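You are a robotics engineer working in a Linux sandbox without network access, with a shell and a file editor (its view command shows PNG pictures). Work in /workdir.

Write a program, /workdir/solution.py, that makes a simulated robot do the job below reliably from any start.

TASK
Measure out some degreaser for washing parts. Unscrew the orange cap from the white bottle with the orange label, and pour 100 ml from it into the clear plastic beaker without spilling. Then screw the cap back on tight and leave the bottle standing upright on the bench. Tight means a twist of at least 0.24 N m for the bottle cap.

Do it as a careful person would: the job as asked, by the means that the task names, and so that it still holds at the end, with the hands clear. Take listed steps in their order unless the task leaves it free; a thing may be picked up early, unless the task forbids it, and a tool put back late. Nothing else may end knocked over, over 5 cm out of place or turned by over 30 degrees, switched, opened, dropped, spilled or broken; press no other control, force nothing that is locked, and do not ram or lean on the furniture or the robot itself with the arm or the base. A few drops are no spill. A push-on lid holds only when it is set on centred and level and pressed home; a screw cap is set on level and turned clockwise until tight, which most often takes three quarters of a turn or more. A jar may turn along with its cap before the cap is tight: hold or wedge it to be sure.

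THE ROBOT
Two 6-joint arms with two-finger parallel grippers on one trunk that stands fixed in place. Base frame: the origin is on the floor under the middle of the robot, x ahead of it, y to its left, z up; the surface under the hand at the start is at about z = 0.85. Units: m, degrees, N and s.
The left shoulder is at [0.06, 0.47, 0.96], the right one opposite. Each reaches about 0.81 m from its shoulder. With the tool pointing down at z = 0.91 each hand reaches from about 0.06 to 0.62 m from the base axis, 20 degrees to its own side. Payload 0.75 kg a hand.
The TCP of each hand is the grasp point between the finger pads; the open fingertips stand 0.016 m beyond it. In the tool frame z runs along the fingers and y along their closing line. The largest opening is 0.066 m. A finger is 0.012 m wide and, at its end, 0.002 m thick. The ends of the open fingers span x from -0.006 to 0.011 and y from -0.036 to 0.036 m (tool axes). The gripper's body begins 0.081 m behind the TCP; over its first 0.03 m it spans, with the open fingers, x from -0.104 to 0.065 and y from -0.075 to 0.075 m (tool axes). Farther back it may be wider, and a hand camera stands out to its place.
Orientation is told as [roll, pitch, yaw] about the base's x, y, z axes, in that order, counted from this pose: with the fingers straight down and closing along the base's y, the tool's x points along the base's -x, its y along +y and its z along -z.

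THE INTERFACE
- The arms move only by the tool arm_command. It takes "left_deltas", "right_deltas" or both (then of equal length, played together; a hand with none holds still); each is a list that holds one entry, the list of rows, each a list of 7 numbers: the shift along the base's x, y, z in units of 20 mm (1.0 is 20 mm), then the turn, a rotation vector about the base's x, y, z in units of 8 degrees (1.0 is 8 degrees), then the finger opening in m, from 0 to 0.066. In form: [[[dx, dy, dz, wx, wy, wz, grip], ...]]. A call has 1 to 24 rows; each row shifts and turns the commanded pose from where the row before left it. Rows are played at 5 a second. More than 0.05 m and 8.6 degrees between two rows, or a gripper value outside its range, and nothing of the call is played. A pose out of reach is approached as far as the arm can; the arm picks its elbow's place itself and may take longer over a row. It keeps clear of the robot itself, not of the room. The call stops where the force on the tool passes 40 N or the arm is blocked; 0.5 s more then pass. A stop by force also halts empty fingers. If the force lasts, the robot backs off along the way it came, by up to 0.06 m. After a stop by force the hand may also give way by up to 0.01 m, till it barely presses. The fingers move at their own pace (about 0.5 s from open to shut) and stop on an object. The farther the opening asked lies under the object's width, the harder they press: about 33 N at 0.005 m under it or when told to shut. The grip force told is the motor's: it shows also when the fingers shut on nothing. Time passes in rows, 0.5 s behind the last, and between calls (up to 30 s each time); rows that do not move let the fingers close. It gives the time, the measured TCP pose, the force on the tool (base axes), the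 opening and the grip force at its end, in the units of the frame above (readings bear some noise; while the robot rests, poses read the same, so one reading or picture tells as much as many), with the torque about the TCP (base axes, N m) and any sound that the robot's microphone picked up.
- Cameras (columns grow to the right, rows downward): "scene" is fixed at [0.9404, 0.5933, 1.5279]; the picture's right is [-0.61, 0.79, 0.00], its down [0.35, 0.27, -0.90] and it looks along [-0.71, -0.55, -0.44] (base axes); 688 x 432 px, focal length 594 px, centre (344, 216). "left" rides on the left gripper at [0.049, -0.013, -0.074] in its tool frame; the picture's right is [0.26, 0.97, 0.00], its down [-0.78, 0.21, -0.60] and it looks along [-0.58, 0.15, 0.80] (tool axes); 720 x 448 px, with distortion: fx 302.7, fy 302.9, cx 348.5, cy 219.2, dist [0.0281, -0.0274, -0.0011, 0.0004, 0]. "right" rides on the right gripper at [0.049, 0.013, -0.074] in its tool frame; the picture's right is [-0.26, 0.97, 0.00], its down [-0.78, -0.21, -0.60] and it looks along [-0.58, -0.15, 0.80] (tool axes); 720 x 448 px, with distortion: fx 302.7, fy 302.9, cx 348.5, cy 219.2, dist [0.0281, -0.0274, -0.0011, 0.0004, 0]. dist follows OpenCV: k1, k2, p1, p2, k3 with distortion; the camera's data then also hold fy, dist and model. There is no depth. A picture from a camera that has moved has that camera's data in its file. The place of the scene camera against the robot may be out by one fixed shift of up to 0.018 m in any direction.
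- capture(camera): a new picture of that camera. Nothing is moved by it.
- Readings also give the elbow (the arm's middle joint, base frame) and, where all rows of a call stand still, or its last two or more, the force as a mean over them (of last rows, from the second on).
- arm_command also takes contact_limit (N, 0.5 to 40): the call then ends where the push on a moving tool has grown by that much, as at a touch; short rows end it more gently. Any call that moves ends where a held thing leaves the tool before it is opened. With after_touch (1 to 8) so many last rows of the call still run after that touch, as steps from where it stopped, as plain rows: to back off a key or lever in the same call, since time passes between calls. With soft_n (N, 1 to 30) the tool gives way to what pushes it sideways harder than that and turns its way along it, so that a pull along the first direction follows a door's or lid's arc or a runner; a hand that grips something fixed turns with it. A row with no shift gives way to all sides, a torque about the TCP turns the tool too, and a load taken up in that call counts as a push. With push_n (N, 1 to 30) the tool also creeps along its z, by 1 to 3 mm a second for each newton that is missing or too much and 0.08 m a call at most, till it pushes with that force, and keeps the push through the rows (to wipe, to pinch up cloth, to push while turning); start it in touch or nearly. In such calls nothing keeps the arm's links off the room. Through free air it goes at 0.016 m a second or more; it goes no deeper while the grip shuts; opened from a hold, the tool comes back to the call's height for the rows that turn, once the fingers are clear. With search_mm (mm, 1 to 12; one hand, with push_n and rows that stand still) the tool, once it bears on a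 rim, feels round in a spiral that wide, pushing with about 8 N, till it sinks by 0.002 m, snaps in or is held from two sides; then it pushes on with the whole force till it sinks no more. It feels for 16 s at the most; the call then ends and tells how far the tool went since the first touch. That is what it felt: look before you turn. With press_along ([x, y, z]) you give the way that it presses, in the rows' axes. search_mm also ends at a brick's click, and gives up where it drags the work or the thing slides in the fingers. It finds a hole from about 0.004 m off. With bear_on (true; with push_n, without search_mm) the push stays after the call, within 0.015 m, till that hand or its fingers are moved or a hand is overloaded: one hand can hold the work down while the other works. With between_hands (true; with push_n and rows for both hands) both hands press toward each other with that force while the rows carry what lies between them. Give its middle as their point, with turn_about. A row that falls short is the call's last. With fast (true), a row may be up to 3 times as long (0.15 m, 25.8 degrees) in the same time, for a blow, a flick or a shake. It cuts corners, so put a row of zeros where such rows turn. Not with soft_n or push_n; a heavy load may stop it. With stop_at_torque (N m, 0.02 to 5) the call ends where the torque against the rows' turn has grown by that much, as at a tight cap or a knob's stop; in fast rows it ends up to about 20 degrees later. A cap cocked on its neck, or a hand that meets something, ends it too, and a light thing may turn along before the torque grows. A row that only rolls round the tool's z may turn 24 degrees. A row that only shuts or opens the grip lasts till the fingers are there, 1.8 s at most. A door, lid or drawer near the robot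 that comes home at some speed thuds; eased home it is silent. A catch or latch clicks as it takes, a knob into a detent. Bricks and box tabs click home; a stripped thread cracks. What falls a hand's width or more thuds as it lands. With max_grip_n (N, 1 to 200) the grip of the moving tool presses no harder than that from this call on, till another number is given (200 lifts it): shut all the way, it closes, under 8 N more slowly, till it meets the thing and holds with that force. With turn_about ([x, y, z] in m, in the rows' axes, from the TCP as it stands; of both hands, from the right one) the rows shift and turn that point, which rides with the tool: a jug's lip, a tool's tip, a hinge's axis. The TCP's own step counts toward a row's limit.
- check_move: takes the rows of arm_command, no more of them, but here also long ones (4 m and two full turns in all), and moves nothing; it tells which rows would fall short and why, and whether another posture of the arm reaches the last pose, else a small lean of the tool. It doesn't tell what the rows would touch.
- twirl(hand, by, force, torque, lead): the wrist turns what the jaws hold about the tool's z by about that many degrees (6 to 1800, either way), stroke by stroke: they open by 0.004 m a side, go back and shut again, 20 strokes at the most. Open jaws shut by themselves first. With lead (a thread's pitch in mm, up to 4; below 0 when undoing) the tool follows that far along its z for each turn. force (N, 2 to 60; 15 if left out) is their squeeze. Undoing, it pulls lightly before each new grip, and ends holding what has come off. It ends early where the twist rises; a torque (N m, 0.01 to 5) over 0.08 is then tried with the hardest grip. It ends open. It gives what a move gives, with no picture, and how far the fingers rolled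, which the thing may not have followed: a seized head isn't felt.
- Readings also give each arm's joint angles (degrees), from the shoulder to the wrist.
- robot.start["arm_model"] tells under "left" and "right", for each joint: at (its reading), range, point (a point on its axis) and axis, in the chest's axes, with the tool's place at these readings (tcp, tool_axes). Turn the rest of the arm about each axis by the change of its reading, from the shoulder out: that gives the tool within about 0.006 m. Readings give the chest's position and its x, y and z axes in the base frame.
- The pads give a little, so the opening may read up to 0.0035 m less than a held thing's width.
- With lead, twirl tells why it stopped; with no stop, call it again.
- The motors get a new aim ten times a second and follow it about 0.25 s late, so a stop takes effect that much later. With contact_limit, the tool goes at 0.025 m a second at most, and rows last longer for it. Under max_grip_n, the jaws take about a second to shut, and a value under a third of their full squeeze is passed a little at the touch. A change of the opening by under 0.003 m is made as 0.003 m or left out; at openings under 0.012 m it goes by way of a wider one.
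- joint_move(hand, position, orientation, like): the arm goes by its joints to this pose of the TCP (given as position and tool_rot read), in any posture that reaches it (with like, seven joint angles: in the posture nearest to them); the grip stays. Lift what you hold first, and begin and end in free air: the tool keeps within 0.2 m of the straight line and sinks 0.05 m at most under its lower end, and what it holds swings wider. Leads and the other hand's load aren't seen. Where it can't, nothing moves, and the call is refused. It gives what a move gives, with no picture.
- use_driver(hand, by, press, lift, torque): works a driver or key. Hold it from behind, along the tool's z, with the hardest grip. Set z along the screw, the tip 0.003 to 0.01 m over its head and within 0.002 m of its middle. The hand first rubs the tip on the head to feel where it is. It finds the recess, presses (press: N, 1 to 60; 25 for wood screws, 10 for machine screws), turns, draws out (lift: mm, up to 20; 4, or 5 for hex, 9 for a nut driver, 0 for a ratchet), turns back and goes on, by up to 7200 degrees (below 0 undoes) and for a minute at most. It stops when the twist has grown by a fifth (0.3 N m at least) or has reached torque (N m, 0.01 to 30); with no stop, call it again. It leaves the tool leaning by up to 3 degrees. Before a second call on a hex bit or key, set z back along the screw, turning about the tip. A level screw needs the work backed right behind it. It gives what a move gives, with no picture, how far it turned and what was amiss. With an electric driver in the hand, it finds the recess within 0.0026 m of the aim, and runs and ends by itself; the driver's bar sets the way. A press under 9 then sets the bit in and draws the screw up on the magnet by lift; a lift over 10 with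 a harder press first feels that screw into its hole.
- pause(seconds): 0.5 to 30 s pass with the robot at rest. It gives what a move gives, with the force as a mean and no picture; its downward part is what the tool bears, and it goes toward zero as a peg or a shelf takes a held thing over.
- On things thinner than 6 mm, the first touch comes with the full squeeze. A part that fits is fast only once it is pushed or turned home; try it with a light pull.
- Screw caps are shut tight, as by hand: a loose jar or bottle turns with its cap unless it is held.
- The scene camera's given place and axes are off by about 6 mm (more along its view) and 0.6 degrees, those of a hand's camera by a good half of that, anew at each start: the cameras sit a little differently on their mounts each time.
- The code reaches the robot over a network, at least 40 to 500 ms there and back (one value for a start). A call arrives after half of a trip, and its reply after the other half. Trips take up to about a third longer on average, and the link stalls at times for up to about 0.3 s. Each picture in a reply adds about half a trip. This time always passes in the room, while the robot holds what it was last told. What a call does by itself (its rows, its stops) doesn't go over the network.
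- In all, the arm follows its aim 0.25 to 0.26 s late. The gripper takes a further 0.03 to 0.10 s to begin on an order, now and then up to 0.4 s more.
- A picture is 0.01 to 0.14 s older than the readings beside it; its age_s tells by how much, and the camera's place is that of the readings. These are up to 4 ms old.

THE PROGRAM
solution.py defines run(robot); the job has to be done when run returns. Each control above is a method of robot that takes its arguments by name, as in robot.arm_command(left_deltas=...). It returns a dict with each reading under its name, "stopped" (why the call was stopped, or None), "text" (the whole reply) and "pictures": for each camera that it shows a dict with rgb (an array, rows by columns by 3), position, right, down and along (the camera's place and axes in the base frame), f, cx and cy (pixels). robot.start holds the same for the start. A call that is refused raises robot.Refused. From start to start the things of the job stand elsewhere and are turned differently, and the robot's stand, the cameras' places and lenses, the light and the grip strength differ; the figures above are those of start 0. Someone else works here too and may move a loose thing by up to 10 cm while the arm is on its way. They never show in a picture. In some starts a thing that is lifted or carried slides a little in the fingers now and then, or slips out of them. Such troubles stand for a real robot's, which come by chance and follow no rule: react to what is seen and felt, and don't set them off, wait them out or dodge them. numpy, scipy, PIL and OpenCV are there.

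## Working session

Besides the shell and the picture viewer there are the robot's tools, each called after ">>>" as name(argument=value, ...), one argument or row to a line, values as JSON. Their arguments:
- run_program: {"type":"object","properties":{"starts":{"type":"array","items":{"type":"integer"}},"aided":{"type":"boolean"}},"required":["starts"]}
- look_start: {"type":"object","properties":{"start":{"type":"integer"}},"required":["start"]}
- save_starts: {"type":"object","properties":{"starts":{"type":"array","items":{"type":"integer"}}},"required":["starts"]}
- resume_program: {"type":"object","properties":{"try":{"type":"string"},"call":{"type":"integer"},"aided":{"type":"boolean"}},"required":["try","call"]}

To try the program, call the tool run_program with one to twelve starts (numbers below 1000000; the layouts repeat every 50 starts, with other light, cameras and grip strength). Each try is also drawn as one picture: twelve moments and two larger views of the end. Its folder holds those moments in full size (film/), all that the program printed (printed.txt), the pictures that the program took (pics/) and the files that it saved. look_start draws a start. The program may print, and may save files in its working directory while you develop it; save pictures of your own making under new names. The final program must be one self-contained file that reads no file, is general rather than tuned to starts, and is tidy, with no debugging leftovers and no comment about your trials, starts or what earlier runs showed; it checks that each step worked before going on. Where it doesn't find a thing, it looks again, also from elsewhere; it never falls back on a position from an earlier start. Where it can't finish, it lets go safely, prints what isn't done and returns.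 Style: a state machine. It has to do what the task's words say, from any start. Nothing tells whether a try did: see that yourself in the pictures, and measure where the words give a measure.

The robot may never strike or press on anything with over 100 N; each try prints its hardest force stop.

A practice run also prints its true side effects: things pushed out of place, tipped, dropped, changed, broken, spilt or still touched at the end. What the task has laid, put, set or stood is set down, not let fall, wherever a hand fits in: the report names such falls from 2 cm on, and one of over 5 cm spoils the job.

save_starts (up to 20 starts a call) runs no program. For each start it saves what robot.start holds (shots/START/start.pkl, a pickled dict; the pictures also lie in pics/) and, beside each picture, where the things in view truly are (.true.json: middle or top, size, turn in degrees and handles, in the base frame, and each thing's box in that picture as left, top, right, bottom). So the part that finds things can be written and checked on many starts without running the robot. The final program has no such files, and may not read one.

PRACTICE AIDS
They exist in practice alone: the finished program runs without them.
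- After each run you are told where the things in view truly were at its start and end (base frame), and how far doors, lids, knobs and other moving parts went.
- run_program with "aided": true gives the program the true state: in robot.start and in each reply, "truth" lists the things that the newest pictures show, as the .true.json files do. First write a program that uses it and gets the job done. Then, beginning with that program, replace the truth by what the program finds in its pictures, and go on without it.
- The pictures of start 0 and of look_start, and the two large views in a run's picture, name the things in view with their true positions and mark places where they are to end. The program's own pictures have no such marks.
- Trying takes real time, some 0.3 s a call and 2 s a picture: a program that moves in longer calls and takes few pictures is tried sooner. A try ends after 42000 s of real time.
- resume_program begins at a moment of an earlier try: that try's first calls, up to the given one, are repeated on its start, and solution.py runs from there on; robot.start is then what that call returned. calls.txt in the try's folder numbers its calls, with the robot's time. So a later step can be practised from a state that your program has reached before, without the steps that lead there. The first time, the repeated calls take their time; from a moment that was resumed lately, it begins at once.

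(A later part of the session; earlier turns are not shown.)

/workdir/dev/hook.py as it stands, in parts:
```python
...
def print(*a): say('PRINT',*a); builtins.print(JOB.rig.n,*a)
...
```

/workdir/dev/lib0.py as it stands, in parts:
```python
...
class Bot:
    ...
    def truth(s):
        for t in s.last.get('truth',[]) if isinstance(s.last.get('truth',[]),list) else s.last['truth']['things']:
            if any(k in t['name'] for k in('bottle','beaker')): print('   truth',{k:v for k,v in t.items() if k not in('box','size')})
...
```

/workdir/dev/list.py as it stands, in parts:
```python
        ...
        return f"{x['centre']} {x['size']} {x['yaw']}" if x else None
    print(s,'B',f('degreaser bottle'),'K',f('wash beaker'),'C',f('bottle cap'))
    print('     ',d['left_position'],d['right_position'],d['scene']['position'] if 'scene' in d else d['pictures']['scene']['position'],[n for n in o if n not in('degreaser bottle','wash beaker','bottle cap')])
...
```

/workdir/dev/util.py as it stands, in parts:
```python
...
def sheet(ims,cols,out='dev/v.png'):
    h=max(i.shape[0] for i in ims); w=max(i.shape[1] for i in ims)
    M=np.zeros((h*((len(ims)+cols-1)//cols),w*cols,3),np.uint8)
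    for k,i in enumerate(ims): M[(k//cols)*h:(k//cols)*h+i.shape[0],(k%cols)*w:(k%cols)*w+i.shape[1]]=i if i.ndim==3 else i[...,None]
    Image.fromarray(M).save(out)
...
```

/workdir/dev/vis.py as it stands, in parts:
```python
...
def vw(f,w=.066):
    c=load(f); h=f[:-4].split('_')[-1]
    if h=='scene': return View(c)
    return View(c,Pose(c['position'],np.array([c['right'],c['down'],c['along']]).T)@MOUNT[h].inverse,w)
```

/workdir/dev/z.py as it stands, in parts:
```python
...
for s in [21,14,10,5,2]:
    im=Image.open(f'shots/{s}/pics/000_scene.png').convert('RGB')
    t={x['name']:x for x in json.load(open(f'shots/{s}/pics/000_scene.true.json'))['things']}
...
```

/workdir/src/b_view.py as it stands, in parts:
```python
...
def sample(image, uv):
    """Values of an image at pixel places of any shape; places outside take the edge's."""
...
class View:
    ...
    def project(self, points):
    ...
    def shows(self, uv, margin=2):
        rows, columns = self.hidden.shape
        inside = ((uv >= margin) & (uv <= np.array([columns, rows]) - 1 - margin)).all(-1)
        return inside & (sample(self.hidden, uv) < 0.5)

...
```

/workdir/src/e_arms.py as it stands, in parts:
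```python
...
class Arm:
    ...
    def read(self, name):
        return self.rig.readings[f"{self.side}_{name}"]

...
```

```bash
cd /workdir; for d in runs/03[89]_* runs/041_*; do echo "-- $d $(grep -c '40 N' $d/log.txt)"; grep -h '\] lift ' $d/log.txt | cut -c1-150 | head -3; done 2>/dev/null | sed 's/right p=//' | head -90
```

```text
-- runs/038_start1 0
-- runs/038_start2 0
[37 t=51.1] lift [0.3986 0.0641 0.9656] aim-p=[ 0.  1. 44.] w=0.0627 q=[69.2, 37.9, 0.0, 90.7, 54.7, -51.3, -42.5]
[107 t=140.8] lift [0.3736 0.1481 0.9629] aim-p=[ 1.  0. 54.] w=0.064 q=[66.3, 42.9, 0.0, 81.1, 20.7, -33.3, -18.2]
-- runs/038_start3 0
[40 t=49.8] lift [0.5004 0.04   0.958 ] aim-p=[ 3.  1. 51.] w=0.0631 q=[52.4, 39.7, 0.0, 87.3, 19.8, -34.3, -15.3]
[98 t=121.8] lift [0.3832 0.1524 0.9573] aim-p=[ 3. -0. 56.] w=0.0631 q=[65.6, 43.8, 0.0, 78.2, 23.0, -28.3, -18.9]
-- runs/038_start4 0
[68 t=77.6] lift [0.3497 0.0951 0.9691] aim-p=[ 1.  1. 43.] w=0.0625 q=[69.8, 34.2, 0.0, 96.2, 34.7, -42.4, -28.0]
-- runs/039_start1 0
[45 t=58.5] lift [0.4285 0.1386 0.9678] aim-p=[-0. -0. 56.] w=0.0632 q=[68.8, 51.3, 0.0, 63.3, 64.9, -43.1, -62.3]
[116 t=147.6] lift [0.3573 0.1883 0.9524] aim-p=[ 2. -0. 55.] w=0.0632 q=[69.1, 49.0, 0.0, 70.6, 26.3, -29.0, -28.2]
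-- runs/039_start2 2
[34 t=48.0] lift [0.3982 0.0646 0.9686] aim-p=[-0.  0. 43.] w=0.0624 q=[69.3, 37.9, 0.0, 90.6, 54.4, -51.8, -41.7]
[98 t=134.2] lift [0.3711 0.1556 1.0085] aim-p=[ 0. -4. 37.] w=0.063 q=[66.7, 39.9, 0.0, 78.7, 22.5, -30.6, -20.1]
-- runs/039_start3 0
[34 t=43.7] lift [0.4988 0.0394 0.9629] aim-p=[ 0.  2. 51.] w=0.0631 q=[52.6, 38.5, 0.0, 87.4, 21.6, -32.3, -17.2]
[82 t=106.1] lift [0.3831 0.1503 0.9702] aim-p=[ 1.  1. 56.] w=0.0631 q=[65.5, 41.9, 0.0, 78.5, 24.7, -26.5, -20.8]
-- runs/039_start5 0
-- runs/039_start6 0
[43 t=66.8] lift [0.4624 0.0073 0.9717] aim-p=[-0.  0. 45.] w=0.0625 q=[59.2, 33.0, 0.0, 96.6, 46.5, -44.4, -41.9]
[118 t=178.2] lift [0.3684 0.1599 0.9619] aim-p=[-0. -1. 53.] w=0.0629 q=[67.5, 43.6, 0.0, 78.0, 26.4, -29.2, -29.0]
-- runs/039_start7 0
[42 t=44.1] lift [0.4639 0.0921 0.9729] aim-p=[ 1. -1. 55.] w=0.0622 q=[66.0, 49.6, 0.0, 66.9, 66.4, -50.0, -61.6]
[93 t=97.3] lift [0.3509 0.1628 0.9714] aim-p=[ 1. -1. 55.] w=0.0634 q=[68.8, 43.3, 0.0, 79.9, 22.1, -34.7, -22.7]
-- runs/039_start8 0
[46 t=49.7] lift [ 0.4746 -0.0129  0.9728] aim-p=[ 2. -0. 44.] w=0.0625 q=[56.6, 32.4, 0.0, 99.6, 39.9, -47.3, -29.4]
[93 t=104.0] lift [0.3717 0.16   0.9625] aim-p=[ 2.  0. 55.] w=0.062 q=[66.9, 44.3, 0.0, 77.8, 22.8, -30.9, -18.8]
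-- runs/039_start9 0
[35 t=46.1] lift [0.4209 0.1369 0.9785] aim-p=[-1. -0. 57.] w=0.063 q=[62.4, 43.2, 0.0, 76.5, 24.1, -28.6, -21.3]
[102 t=126.4] lift [0.3767 0.135  0.9692] aim-p=[-1.  0. 53.] w=0.0646 q=[65.8, 41.0, 0.0, 84.5, 20.2, -35.9, -16.4]
-- runs/041_start10 0
[38 t=43.6] lift [0.4761 0.0399 0.9642] aim-p=[ 1.  2. 52.] w=0.0628 q=[54.2, 36.5, 0.0, 91.8, 19.8, -35.3, -14.8]
[92 t=103.7] lift [0.397  0.1397 0.9604] aim-p=[ 0. -0. 55.] w=0.0628 q=[64.2, 43.6, 0.0, 80.0, 20.6, -32.3, -16.3]
-- runs/041_start11 0
[39 t=44.4] lift [0.4615 0.1281 0.9559] aim-p=[-0.  1. 58.] w=0.063 q=[58.8, 47.4, 0.0, 71.6, 23.0, -25.8, -17.4]
[98 t=109.5] lift [0.3912 0.1333 0.9633] aim-p=[-1.  1. 51.] w=0.063 q=[64.4, 42.5, 0.0, 82.9, 18.8, -35.6, -11.8]
-- runs/041_start12 0
[42 t=49.6] lift [0.3799 0.0561 0.9592] aim-p=[ 1.  2. 42.] w=0.0629 q=[62.5, 31.1, 0.0, 103.5, 18.0, -41.3, -14.4]
[88 t=104.3] lift [0.3812 0.1181 0.9617] aim-p=[ 0.  1. 56.] w=0.0626 q=[64.7, 38.9, 0.0, 88.3, 20.0, -35.0, -17.3]
[146 t=167.1] lift [0.3869 0.1225 0.9582] aim-p=[ 1.  2. 54.] w=0.0632 q=[64.4, 39.4, 0.0, 86.0, 21.9, -30.9, -19.3]
-- runs/041_start13 1
[65 t=74.9] lift [0.5245 0.0722 0.9731] aim-p=[-0. -0. 56.] w=0.0627 q=[58.2, 49.6, 0.0, 65.5, 60.0, -39.3, -57.3]
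[113 t=133.9] lift [0.3441 0.1733 0.9717] aim-p=[-0. -1. 52.] w=0.0621 q=[69.5, 44.8, 0.0, 77.8, 20.8, -34.8, -21.2]
-- runs/041_start16 0
[43 t=64.5] lift [0.4062 0.0577 0.9647] aim-p=[ 1.  1. 44.] w=0.0629 q=[63.7, 34.3, 0.0, 97.4, 33.8, -43.7, -24.3]
[115 t=165.5] lift [0.3994 0.1387 0.9683] aim-p=[-2.  1. 53.] w=0.0626 q=[63.9, 43.1, 0.0, 80.1, 20.1, -33.0, -15.2]
-- runs/041_start17 0
[38 t=40.2] lift [0.3865 0.046  0.9689] aim-p=[ 0.  2. 39.] w=0.0627 q=[74.2, 41.1, 0.0, 84.5, 72.4, -65.5, -55.0]
[139 t=140.1] lift [0.3647 0.152  0.9678] aim-p=[ 1. -0. 52.] w=0.0624 q=[67.1, 42.1, 0.0, 81.3, 21.3, -32.1, -20.8]
-- runs/041_start19 0
[52 t=65.9] lift [0.3641 0.1778 0.9647] aim-p=[-1.  2. 58.] w=0.063 q=[68.3, 46.7, 0.0, 73.1, 25.6, -29.6, -26.1]
[103 t=127.7] lift [0.3616 0.1628 0.9667] aim-p=[ 1. -0. 49.] w=0.0628 q=[67.9, 45.3, 0.0, 78.5, 19.9, -36.9, -19.9]
-- runs/041_start2 1
[37 t=52.2] lift [0.3984 0.0651 0.9645] aim-p=[ 0. -1. 45.] w=0.063 q=[69.2, 38.3, 0.0, 90.7, 53.6, -51.8, -40.9]
[143 t=190.0] lift [0.3723 0.1432 0.966 ] aim-p=[-1.  0. 56.] w=0.0627 q=[66.3, 41.5, 0.0, 82.7, 21.1, -33.1, -19.1]
-- runs/041_start28 0
[92 t=102.7] lift [0.3673 0.1623 0.9715] aim-p=[ 0.  1. 57.] w=0.0634 q=[67.8, 44.1, 0.0, 77.5, 25.0, -32.7, -30.9]
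[161 t=172.3] lift [0.3434 0.1661 0.9709] aim-p=[-1.  1. 53.] w=0.0634 q=[69.6, 44.6, 0.0, 79.9, 20.5, -39.1, -25.8]
-- runs/041_start3 0
[36 t=46.0] lift [0.4995 0.0391 0.9613] aim-p=[ 1.  1. 52.] w=0.0631 q=[52.4, 38.9, 0.0, 87.6, 19.9, -33.3, -15.8]
[99 t=122.3] lift [0.3847 0.1519 0.9566] aim-p=[ 0.  0. 54.] w=0.0631 q=[65.5, 44.8, 0.0, 78.4, 20.9, -31.9, -17.2]
[161 t=212.2] lift [0.3845 0.1526 0.9632] aim-p=[ 1.  2. 57.] w=0.0631 q=[65.6, 43.9, 0.0, 78.1, 22.7, -30.3, -18.7]
-- runs/041_start5 8
[72 t=101.5] lift [0.3856 0.1722 0.9573] aim-p=[ 0.  0. 60.] w=0.0629 q=[73.7, 55.0, 0.0, 56.4, 73.7, -43.6, -62.4]
[103 t=138.7] lift [0.3758 0.161  0.9636] aim-p=[-3.  1. 36.] w=0.0629 q=[75.7, 53.7, 0.0, 55.8, 82.7, -49.1, -72.8]
[164 t=228.6] lift [0.3735 0.162  0.9552] aim-p=[-2.  1. 35.] w=0.0629 q=[75.9, 54.5, 0.0, 56.3, 80.8, -49.3, -69.4]
-- runs/041_start8 0
[35 t=39.9] lift [ 0.4738 -0.0126  0.9665] aim-p=[ 0.  1. 41.] w=0.0625 q=[56.7, 33.4, 0.0, 99.7, 39.3, -48.4, -27.5]
[79 t=91.0] lift [0.3711 0.1621 0.9712] aim-p=[-1. -1. 58.] w=0.0615 q=[66.8, 44.1, 0.0, 77.4, 21.1, -31.2, -17.0]
```

```bash
cd /workdir; cat dev/util.py; cat dev/vis.py; cat dev/res.sh
```

```text
import json,glob,pickle,numpy as np,cv2
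from PIL import Image
def load(f):
    c=json.load(open(f[:-4]+'.json'))
    c={k:(np.array(v) if isinstance(v,list) else v) for k,v in c.items()}
    c['rgb']=np.array(Image.open(f).convert('RGB')); return c
def truth(s): return {t['name']:t for c in('scene','left','right') for t in json.load(open(f'shots/{s}/pics/000_{c}.true.json'))['things']}
def sheet(ims,cols,out='dev/v.png'):
    h=max(i.shape[0] for i in ims); w=max(i.shape[1] for i in ims)
    M=np.zeros((h*((len(ims)+cols-1)//cols),w*cols,3),np.uint8)
    for k,i in enumerate(ims): M[(k//cols)*h:(k//cols)*h+i.shape[0],(k%cols)*w:(k%cols)*w+i.shape[1]]=i if i.ndim==3 else i[...,None]
    Image.fromarray(M).save(out)
COL=[(0,0,0),(230,25,75),(60,180,75),(0,130,200),(245,130,48),(145,30,180),(70,200,200),(240,50,230),(128,128,0),(128,0,0),(0,0,128),(128,128,128)]
def plot(curves,w=780,h=420,xstep=5,title=''):
    im=np.full((h,w,3),255,np.uint8); xs=np.concatenate([c[0] for c in curves]); ys=np.concatenate([c[1] for c in curves])
    x0,x1,y0,y1=xs.min(),xs.max(),np.nanmin(ys),np.nanmax(ys)+1e-9
    X=lambda x:(np.asarray(x)-x0)/(x1-x0)*(w-50)+45; Y=lambda y:h-20-(np.asarray(y)-y0)/(y1-y0)*(h-30)
    for x in np.arange(np.ceil(x0/xstep)*xstep,x1,xstep): cv2.line(im,(int(X(x)),0),(int(X(x)),h-18),(220,)*3); cv2.putText(im,f'{x:g}',(int(X(x))-8,h-5),0,.4,(0,0,0))
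    st=10**np.floor(np.log10((y1-y0)/2.5))
    if (y1-y0)/st>12: st*=2
    for y in np.arange(np.ceil(y0/st)*st,y1,st): cv2.line(im,(45,int(Y(y))),(w,int(Y(y))),(220,)*3); cv2.putText(im,f'{y:.3g}',(0,int(Y(y))+4),0,.4,(0,0,0))
    for k,c in enumerate(curves):
        cv2.polylines(im,[np.round(np.c_[X(c[0]),Y(np.nan_to_num(c[1]))]*16).astype(np.int32)],False,COL[k%12],1,cv2.LINE_AA,4)
        if len(c)>2: cv2.putText(im,str(c[2]),(w-60,14+14*k),0,.45,COL[k%12])
    cv2.putText(im,title,(60,14),0,.5,(0,0,0)); return im
for _f in sorted(__import__('glob').glob('/workdir/src/[a-d]_*.py')): exec(open(_f).read())
exec(open('/workdir/dev/util.py').read())
np.set_printoptions(precision=4, suppress=True, linewidth=200)
def draw(view,pose,contours,box=None,size=500,pad=12):
    uv=np.vstack([view.project(pose.place(c[0])) for c in contours if len(c[0])])
    if box is None:
        lo,hi=uv.min(0)-pad,uv.max(0)+pad; c=(lo+hi)/2; r=(hi-lo).max()/2
    else: c,r=np.array(box[:2]),box[2]
    k=size/(2*r); A=np.array([[k,0,-k*(c[0]-r)],[0,k,-k*(c[1]-r)]])
    im=cv2.warpAffine(view.rgb.astype(np.uint8),A,(size,size),flags=cv2.INTER_CUBIC)
    for p in uv: cv2.circle(im,tuple(int(round(x*16)) for x in A@[*p,1]),20,(0,255,0),-1,cv2.LINE_AA,4)
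    return im
R0=np.diag([-1.,1,-1])
MOUNT={h:Pose([.0486,s*.0133,-.074],np.array([[-s*.256,.9667,0],[-.7762,-s*.2055,-.596],[-.5763,-s*.1526,.803]]).T) for h,s in (('left',-1),('right',1))}
def vw(f,w=.066):
    c=load(f); h=f[:-4].split('_')[-1]
    if h=='scene': return View(c)
    return View(c,Pose(c['position'],np.array([c['right'],c['down'],c['along']]).T)@MOUNT[h].inverse,w)
#!/bin/bash
# res.sh RUN_startS n extra
cd /workdir; (echo -n "RESUME="; cat runs/$1/state_$2.txt; echo) > /tmp/res.py; cat src/*.py dev/hook.py /tmp/res.py "${@:3}" > solution.py; python -c "import ast;ast.parse(open('solution.py').read())"
```

```bash
cd /workdir; cat > /tmp/e.py <<'E'
exec(open('/workdir/dev/vis.py').read())
ims=[]
for s in range(30):
    v=vw(f'shots/{s}/pics/000_scene.png'); T=truth(s)
    xs=np.arange(.12,.72,.003); ys=np.arange(.55,-.55,-.003)
    P=np.stack(np.broadcast_arrays(xs[None,:],ys[:,None],.85),-1)
    uv=v.project(P); im=(sample(v.rgb,uv)*v.shows(uv,0)[...,None]).astype(np.uint8).copy()
    for x in(.2,.3,.4): cv2.line(im,(int((x-.12)/.003),0),(int((x-.12)/.003),8),(0,255,0))
    cv2.putText(im,str(s),(150,20),0,.6,(255,255,0),2)
    ims.append(im)
    print(s,T['degreaser bottle']['centre'][:2],T['wash beaker']['centre'][:2],[ (n,t['centre'][:2]) for n,t in T.items() if n not in('degreaser bottle','wash beaker','bottle cap')])
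sheet(ims,10)
E
python /tmp/e.py
```

```text
0 [0.462, -0.044] [0.512, -0.183] [('test lead plug', [0.591, 0.516]), ('lock ring', [0.6, -0.38])]
1 [0.439, 0.112] [0.409, -0.107] [('microfibre cloth', [0.38, -0.562]), ('nail brush', [0.52, -0.42]), ('lock ring', [0.55, -0.33]), ('yellow harness brake connector', [0.549, 0.189]), ('blue-ringed harness throttle connector', [0.559, 0.203]), ('green harness display connector', [0.57, 0.201]), ('yellow-ringed harness brake connector', [0.557, 0.228]), ('wiring harness', [0.545, 0.239]), ('sponge', [0.48, -0.73]), ('harness branch', [0.583, 0.247]), ('harness cable', [0.59, 0.219])]
2 [0.408, 0.056] [0.473, -0.075] [('yellow harness brake connector', [0.599, 0.189]), ('blue-ringed harness throttle connector', [0.609, 0.203]), ('green harness display connector', [0.62, 0.201]), ('yellow-ringed harness brake connector', [0.607, 0.228]), ('wiring harness', [0.595, 0.239]), ('harness branch', [0.633, 0.247]), ('harness cable', [0.64, 0.218])]
3 [0.497, 0.041] [0.523, -0.265] [('handlebar display', [0.483, 0.9])]
4 [0.351, 0.096] [0.319, -0.14] [('microfibre cloth', [0.38, -0.612]), ('nail brush', [0.52, -0.47]), ('lock ring', [0.55, -0.38]), ('yellow harness brake connector', [0.549, 0.139]), ('blue-ringed harness throttle connector', [0.559, 0.153]), ('yellow-ringed harness brake connector', [0.557, 0.178]), ('green harness display connector', [0.57, 0.151]), ('wiring harness', [0.545, 0.189]), ('harness branch', [0.589, 0.19]), ('harness cable', [0.59, 0.169])]
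5 [0.38, 0.169] [0.361, 0.015] [('microfibre cloth', [0.43, -0.512]), ('nail brush', [0.57, -0.37]), ('yellow harness brake connector', [0.599, 0.239]), ('wiring harness', [0.595, 0.289]), ('yellow-ringed harness brake connector', [0.607, 0.278]), ('blue-ringed harness throttle connector', [0.609, 0.253]), ('green harness display connector', [0.62, 0.251]), ('sponge', [0.53, -0.68]), ('harness branch', [0.633, 0.297])]
6 [0.463, 0.0] [0.361, -0.236] [('lock ring', [0.55, -0.33]), ('yellow harness brake connector', [0.549, 0.189]), ('blue-ringed harness throttle connector', [0.559, 0.203]), ('green harness display connector', [0.57, 0.201]), ('yellow-ringed harness brake connector', [0.557, 0.228]), ('wiring harness', [0.545, 0.239]), ('nail brush', [0.52, -0.42]), ('harness branch', [0.583, 0.247]), ('harness main connector', [0.594, 0.188]), ('right brake handle', [0.613, 0.106]), ('harness cable', [0.59, 0.219])]
7 [0.476, 0.086] [0.541, -0.056] []
8 [0.487, -0.032] [0.399, -0.227] [('test lead plug', [0.541, 0.516]), ('lock ring', [0.55, -0.38])]
9 [0.425, 0.138] [0.539, -0.21] [('microfibre cloth', [0.48, -0.512]), ('nail brush', [0.62, -0.37])]
10 [0.469, 0.051] [0.487, -0.203] [('yellow harness brake connector', [0.599, 0.189]), ('green harness display connector', [0.62, 0.201])]
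11 [0.469, 0.12] [0.463, -0.146] [('yellow harness brake connector', [0.599, 0.189]), ('blue-ringed harness throttle connector', [0.609, 0.203]), ('wiring harness', [0.595, 0.239]), ('yellow-ringed harness brake connector', [0.607, 0.228]), ('green harness display connector', [0.62, 0.201]), ('harness branch', [0.633, 0.247])]
12 [0.367, 0.067] [0.457, -0.153] [('lock ring', [0.55, -0.28]), ('yellow harness brake connector', [0.549, 0.239]), ('blue-ringed harness throttle connector', [0.559, 0.253]), ('green harness display connector', [0.57, 0.251]), ('yellow-ringed harness brake connector', [0.557, 0.278]), ('wiring harness', [0.545, 0.289]), ('right brake handle', [0.613, 0.156])]
13 [0.549, 0.072] [0.447, -0.133] []
14 [0.461, 0.126] [0.499, -0.142] [('yellow harness brake connector', [0.599, 0.189]), ('blue-ringed harness throttle connector', [0.609, 0.203]), ('green harness display connector', [0.62, 0.201]), ('yellow-ringed harness brake connector', [0.607, 0.228]), ('wiring harness', [0.595, 0.239]), ('harness branch', [0.633, 0.247]), ('harness cable', [0.64, 0.219])]
15 [0.458, 0.063] [0.537, -0.127] [('yellow harness brake connector', [0.599, 0.189]), ('blue-ringed harness throttle connector', [0.609, 0.203])]
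16 [0.405, 0.064] [0.334, -0.157] [('yellow harness brake connector', [0.599, 0.139]), ('green harness display connector', [0.62, 0.151]), ('yellow-ringed harness brake connector', [0.607, 0.178]), ('wiring harness', [0.595, 0.189])]
17 [0.396, 0.041] [0.408, -0.119] [('yellow harness brake connector', [0.599, 0.189])]
18 [0.398, -0.019] [0.367, -0.28] [('test lead plug', [0.541, 0.516]), ('lock ring', [0.55, -0.38])]
19 [0.384, 0.208] [0.347, -0.159] [('microfibre cloth', [0.38, -0.512]), ('wiring harness', [0.545, 0.289]), ('yellow-ringed harness brake connector', [0.557, 0.278]), ('blue-ringed harness throttle connector', [0.559, 0.253]), ('green harness display connector', [0.57, 0.251]), ('yellow harness brake connector', [0.549, 0.239]), ('harness branch', [0.589, 0.29]), ('nail brush', [0.52, -0.37]), ('harness cable', [0.59, 0.269]), ('sponge', [0.48, -0.68])]
20 [0.495, 0.096] [0.424, -0.251] [('handlebar display', [0.383, 0.9]), ('display lead', [0.484, 0.85]), ('test lead plug', [0.541, 0.566]), ('lock ring', [0.55, -0.33])]
21 [0.39, 0.014] [0.501, -0.259] [('yellow harness brake connector', [0.599, 0.189])]
22 [0.526, 0.085] [0.496, -0.203] []
23 [0.416, 0.073] [0.435, -0.185] [('yellow harness brake connector', [0.549, 0.189]), ('blue-ringed harness throttle connector', [0.559, 0.203]), ('green harness display connector', [0.57, 0.201]), ('yellow-ringed harness brake connector', [0.557, 0.228]), ('wiring harness', [0.545, 0.239]), ('lock ring', [0.55, -0.33]), ('harness branch', [0.582, 0.244])]
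24 [0.415, 0.135] [0.341, -0.096] [('yellow harness brake connector', [0.599, 0.189]), ('wiring harness', [0.595, 0.239]), ('blue-ringed harness throttle connector', [0.609, 0.203]), ('yellow-ringed harness brake connector', [0.607, 0.228]), ('green harness display connector', [0.62, 0.201]), ('harness branch', [0.629, 0.249])]
25 [0.456, 0.132] [0.457, -0.162] [('yellow harness brake connector', [0.649, 0.189])]
26 [0.442, 0.093] [0.577, -0.163] []
27 [0.441, 0.167] [0.452, -0.043] [('microfibre cloth', [0.43, -0.512]), ('nail brush', [0.57, -0.37]), ('yellow harness brake connector', [0.599, 0.239]), ('blue-ringed harness throttle connector', [0.609, 0.253]), ('green harness display connector', [0.62, 0.251]), ('yellow-ringed harness brake connector', [0.607, 0.278]), ('wiring harness', [0.595, 0.289]), ('sponge', [0.53, -0.68]), ('lock ring', [0.6, -0.28]), ('harness branch', [0.632, 0.294])]
28 [0.495, 0.157] [0.419, -0.214] [('microfibre cloth', [0.48, -0.562]), ('nail brush', [0.62, -0.42]), ('handlebar display', [0.483, 0.9])]
29 [0.436, 0.18] [0.441, -0.032] [('microfibre cloth', [0.48, -0.512]), ('nail brush', [0.62, -0.37])]
```

View /workdir/dev/v.png

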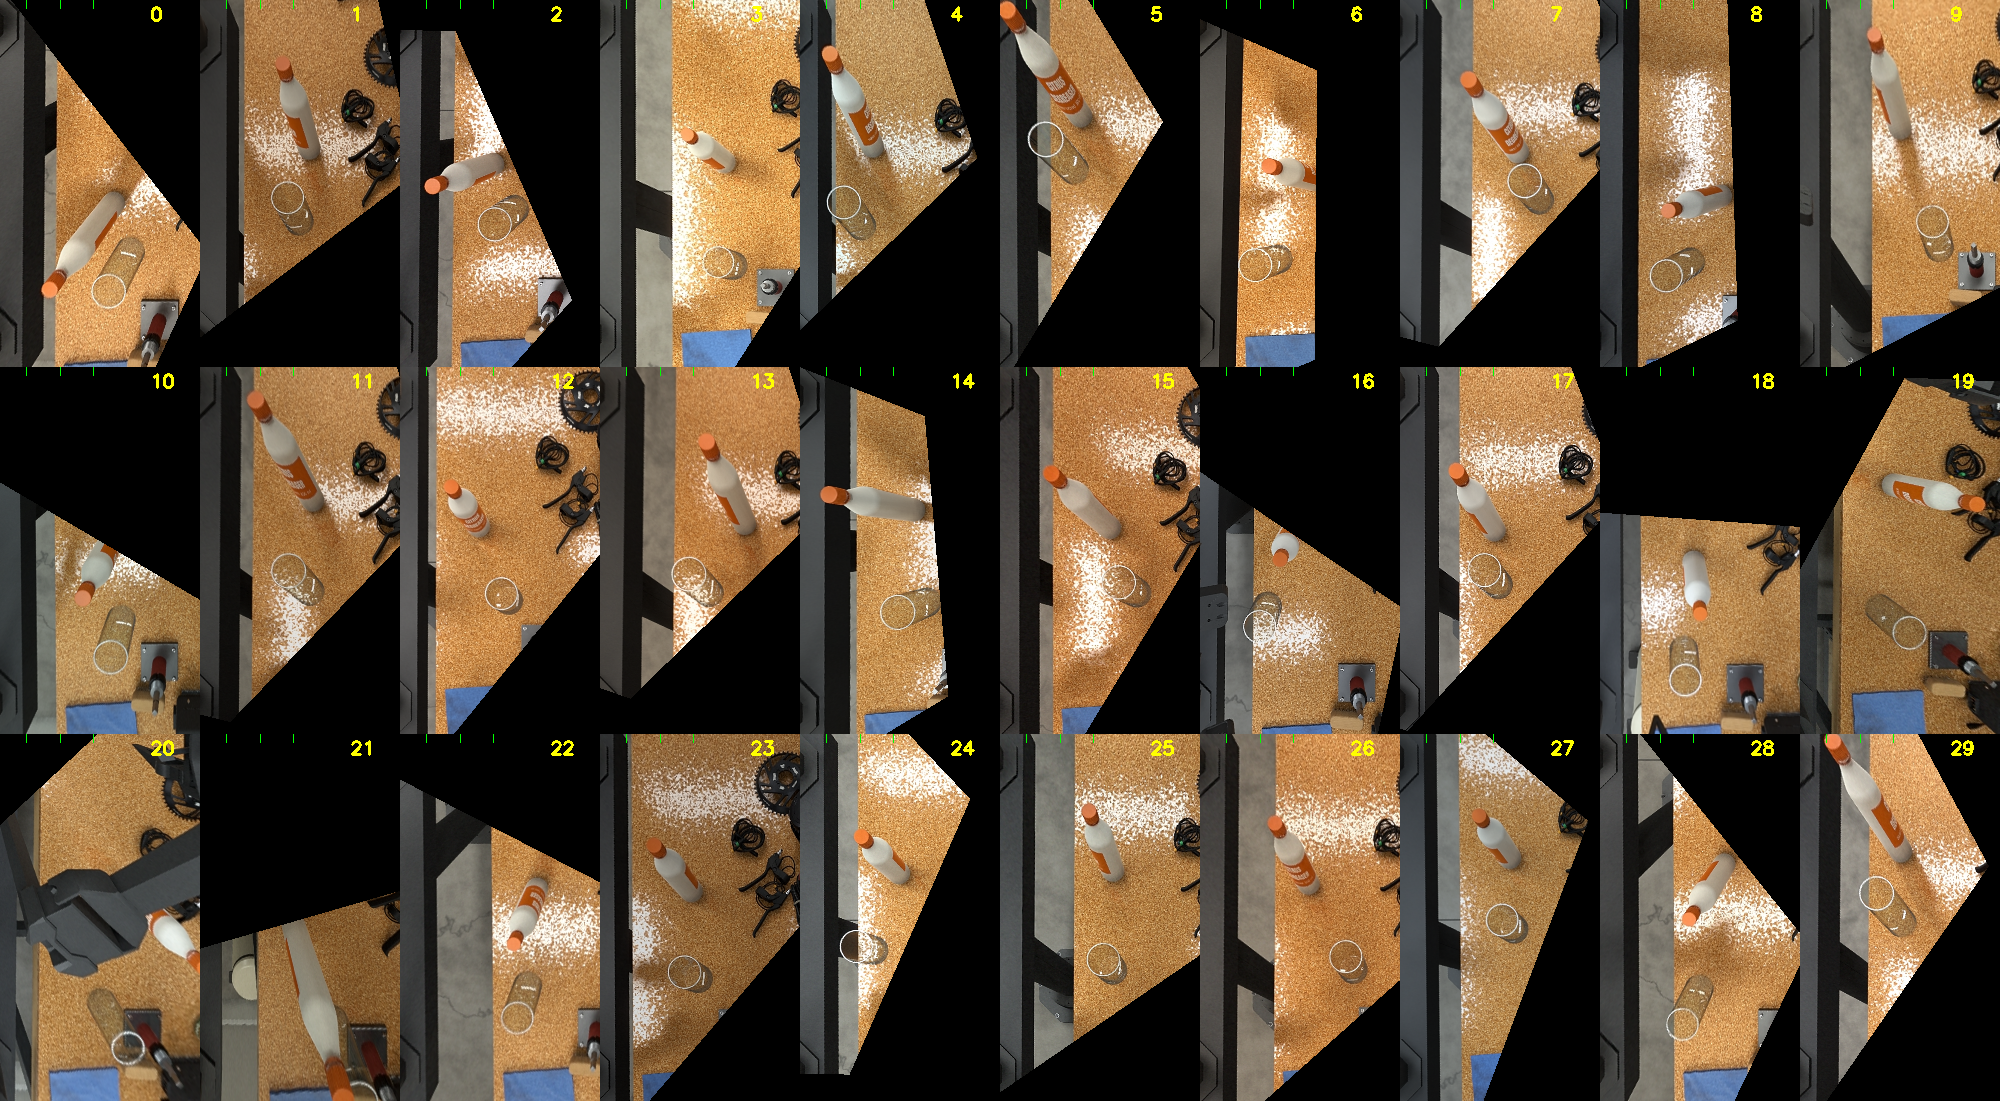

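```bash
cd /workdir; for d in runs/041_*; do echo "$d $(grep -h '\] take_cap ' $d/log.txt | head -1 | sed 's/.*left p=//' | cut -c1-170)"; done; echo; grep -h -B3 -A1 "bottle's mouth" runs/041_start3/log.txt runs/041_start5/log.txt | cut -c1-420 | head -14; echo; grep -h -A8 "fetch" runs/041_start13/log.txt | cut -c1-400 | head -8
```

```text
runs/041_start10 [0.3812 0.1501 1.0439] aim-p=[1. 1. 3.] w=0.0324 q=[43.8, 19.9, 0.0, 66.0, 2.4, 95.3, -166.3] gf=33.0 tle=[0.387, 0.15, 0.945]/2/85 cap=[0.385, 0.147, 1.034]/2/85 ker=[0.
runs/041_start11 [0.3933 0.1194 1.0419] aim-p=[-0. -1.  5.] w=0.0325 q=[47.7, 27.3, 0.0, 54.6, -3.0, 99.2, -165.3] gf=32.9 tle=[0.399, 0.124, 0.945]/4/-23 cap=[0.396, 0.119, 1.035]/4/-23 
runs/041_start12 [0.365  0.1264 1.0466] aim-p=[-2.  3. 21.] w=0.0326 q=[49.1, 21.5, 0.0, 63.0, -1.7, 96.9, -164.5] gf=31.9 tle=[0.367, 0.128, 0.945]/2/34 cap=[0.365, 0.125, 1.034]/2/34 ke
runs/041_start13 [0.3551 0.1422 1.0442] aim-p=[-2.  3. 18.] w=0.0318 q=[50.6, 16.0, 0.0, 71.9, -5.8, 91.8, -164.1] gf=33.0 tle=[0.364, 0.158, 0.946]/7/-65 cap=[0.359, 0.149, 1.035]/7/-65 
runs/041_start16 [0.3955 0.1486 1.0434] aim-p=[-1.  1. 14.] w=0.0318 q=[42.9, 24.1, 0.0, 59.6, 2.1, 99.3, -166.3] gf=32.7 tle=[0.396, 0.143, 0.944]/0/122 cap=[0.397, 0.143, 1.034]/0/123 k
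runs/041_start17 [0.379  0.143  1.0446] aim-p=[-2.  1. 18.] w=0.0325 q=[48.2, 19.8, 0.0, 66.2, -5.8, 94.1, -163.1] gf=33.1 tle=[0.376, 0.144, 0.944]/0/-62 cap=[0.376, 0.145, 1.034]/0/-62 
runs/041_start19 [0.3593 0.1472 1.0462] aim-p=[-1.  2. 19.] w=0.0319 q=[47.6, 14.8, 0.0, 73.2, -1.0, 90.2, -165.1] gf=33.2 tle=[0.369, 0.16, 0.946]/4/-26 cap=[0.365, 0.154, 1.035]/4/-26 k
runs/041_start2 [0.3867 0.1394 1.0443] aim-p=[-3.  2. 20.] w=0.032 q=[45.3, 23.5, 0.0, 60.3, 0.0, 98.4, -164.5] gf=32.9 tle=[0.385, 0.135, 0.944]/0/0 cap=[0.385, 0.135, 1.034]/0/0 ker=[0
runs/041_start28 [0.3658 0.1532 1.0451] aim-p=[-2.  0. 18.] w=0.0322 q=[49.2, 18.7, 0.0, 67.8, -7.2, 97.0, -163.9] gf=32.6 tle=[0.366, 0.157, 0.946]/5/-80 cap=[0.362, 0.15, 1.035]/5/-80 k
runs/041_start3 [0.3798 0.1512 1.0429] aim-p=[ 0. -2.  4.] w=0.0324 q=[46.4, 19.4, 0.0, 66.9, -3.4, 94.7, -165.2] gf=32.9 tle=[0.381, 0.153, 0.945]/2/-51 cap=[0.379, 0.15, 1.034]/2/-51 k
runs/041_start5 [0.3805 0.1727 1.0453] aim-p=[ 1.  1. 16.] w=0.0318 q=[42.8, 16.8, 0.0, 70.3, 0.1, 94.7, -164.9] gf=32.7 tle=[0.379, 0.169, 0.944]/0/26 cap=[0.379, 0.17, 1.034]/0/26 ker=
runs/041_start8 [0.3887 0.1428 1.0438] aim-p=[-2.  2. 18.] w=0.032 q=[46.5, 22.8, 0.0, 61.6, -3.8, 97.4, -164.0] gf=32.7 tle=[0.39, 0.146, 0.945]/3/-107 cap=[0.389, 0.142, 1.034]/3/-107 

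[106 t=130.9] check_hold held=[-2.3507  0.1215  1.7849] ax=[-0.0006 -0.0035] ratio=0.13 loose=False right p=[0.3704 0.1239 1.0948] aim-p=[-4. -9. 45.] w=0.0631 q=[65.7, 26.9, 0.0, 81.6, 36.2, -18.8, -34.1] tle=[0.368, 0.124, 1.092]/2/-52 cap=[0.304, 0.447, 1.156]/9/-110 ker=[0.523, -0.265, 0.895]/0/-128
== 110 t=140.7 take_aim
[120 t=154.9] check_hold held=[-2.3507  0.1215  1.7849] ax=[-0.0006 -0.0035] ratio=0.35 loose=False right p=[ 0.5055 -0.3365  1.0355] aim-p=[1. 1. 8.] w=0.0631 q=[34.1, 6.4, 0.0, 129.7, 53.6, -60.1, -92.5] tle=[0.502, -0.341, 1.034]/59/-130 cap=[0.402, -0.043, 1.06]/36/12 ker=[0.523, -0.265, 0.895]/0/-128
[125 t=160.6] SETBACK the left hand does not see the bottle's mouth left p=[ 0.3996 -0.0399  1.0655] aim-p=[-2.  1. 19.] w=0.0323 q=[57.9, 29.2, 0.0, 54.1, -5.5, 61.2, -94.7] right p=[ 0.5113 -0.3502  1.0165] aim-p=[ 0. -0.  6.] w=0.0631 q=[31.5, 9.1, 0.0, 131.0, 49.4, -61.4, -87.1] tle=[0.508, -0.354, 1.015]/59/-130 cap=[0.402, -0.043, 1.06]/36/12 ker=[0.523, -0.265, 0.895]/0/-128
PRINT take_aim: the left hand does not see the bottle's mouth
== 125 t=160.6 take_stock
--
[109 t=147.0] check_hold held=[-2.948   0.2454  1.0074] ax=[0.007  0.0073] ratio=0.15 loose=False right p=[0.3616 0.1339 1.1008] aim-p=[ -4. -10.  25.] w=0.0629 q=[76.4, 38.0, 0.0, 58.7, 93.3, -49.3, -88.4] tle=[0.354, 0.13, 1.097]/8/20 cap=[0.305, 0.447, 1.155]/10/-37 ker=[0.361, 0.015, 0.895]/0/126
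== 113 t=153.6 take_aim
[123 t=169.2] check_hold held=[-2.948   0.2454  1.0074] ax=[0.007  0.0073] ratio=0.11 loose=False right p=[ 0.4036 -0.077   1.0375] aim-p=[ -1.   0. -10.] w=0.0629 q=[64.8, 15.2, 0.0, 115.6, 57.8, -58.3, -98.5] tle=[0.397, -0.082, 1.042]/62/16 cap=[0.273, 0.238, 1.071]/38/65 ker=[0.361, 0.015, 0.895]/0/126
[125 t=171.2] SETBACK the left hand does not see the bottle's mouth left p=[0.2702 0.2459 1.0776] aim-p=[-0.  0.  7.] w=0.0318 q=[38.9, -31.6, 0.0, 123.2, 15.1, 54.7, -128.6] right p=[ 0.4037 -0.077   1.0373] aim-p=[ -1.   0. -10.] w=0.0629 q=[64.8, 15.3, 0.0, 115.6, 57.9, -58.4, -98.5] tle=[0.397, -0.081, 1.042]/62/16 cap=[0.273, 0.238, 1.071]/38/65 ker=[0.361, 0.015, 0.895]/0/126
PRINT take_aim: the left hand does not see the bottle's mouth
== 125 t=171.2 take_stock

== 8 t=11.2 fetch
[11 t=16.1] SETBACK the left hand does not see the cap left p=[0.52   0.1024 1.1206] aim-p=[ 1. -2. 10.] w=0.066 q=[38.5, 18.9, 0.0, 63.3, 0.4, 54.2, -0.5] right p=[ 0.4046 -0.0531  1.0341] aim-p=[ 2. -1.  5.] w=0.066 q=[56.3, 8.1, 0.0, 114.8, 44.1, -23.6, -36.8] tle=[0.549, 0.072, 0.944]/0/-97 cap=[0.549, 0.072, 1.033]/0/-97 ker=[0.447, -0.133, 0.895]/0/76
PRINT fetch: the left hand does not see the cap
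== 11 t=16.1 take_stock
== 12 t=18.4 survey
[14 t=20.0] survey [0.5258 0.0874 0.85  ] [ 0.4199 -0.1147  0.9495] tle=[0.549, 0.072, 0.944]/0/-97 cap=[0.549, 0.072, 1.033]/0/-97 ker=[0.447, -0.133, 0.895]/0/76
== 14 t=20.0 approach
[20 t=26.4] hover err=9.8 cap=[0.5215 0.0875 1.0418] ax=[0. 0.] tle=[0.549, 0.072, 0.944]/0/-97 cap=[0.549, 0.072, 1.033]/0/-97 ker=[0.447, -0.133, 0.895]/0/76
```

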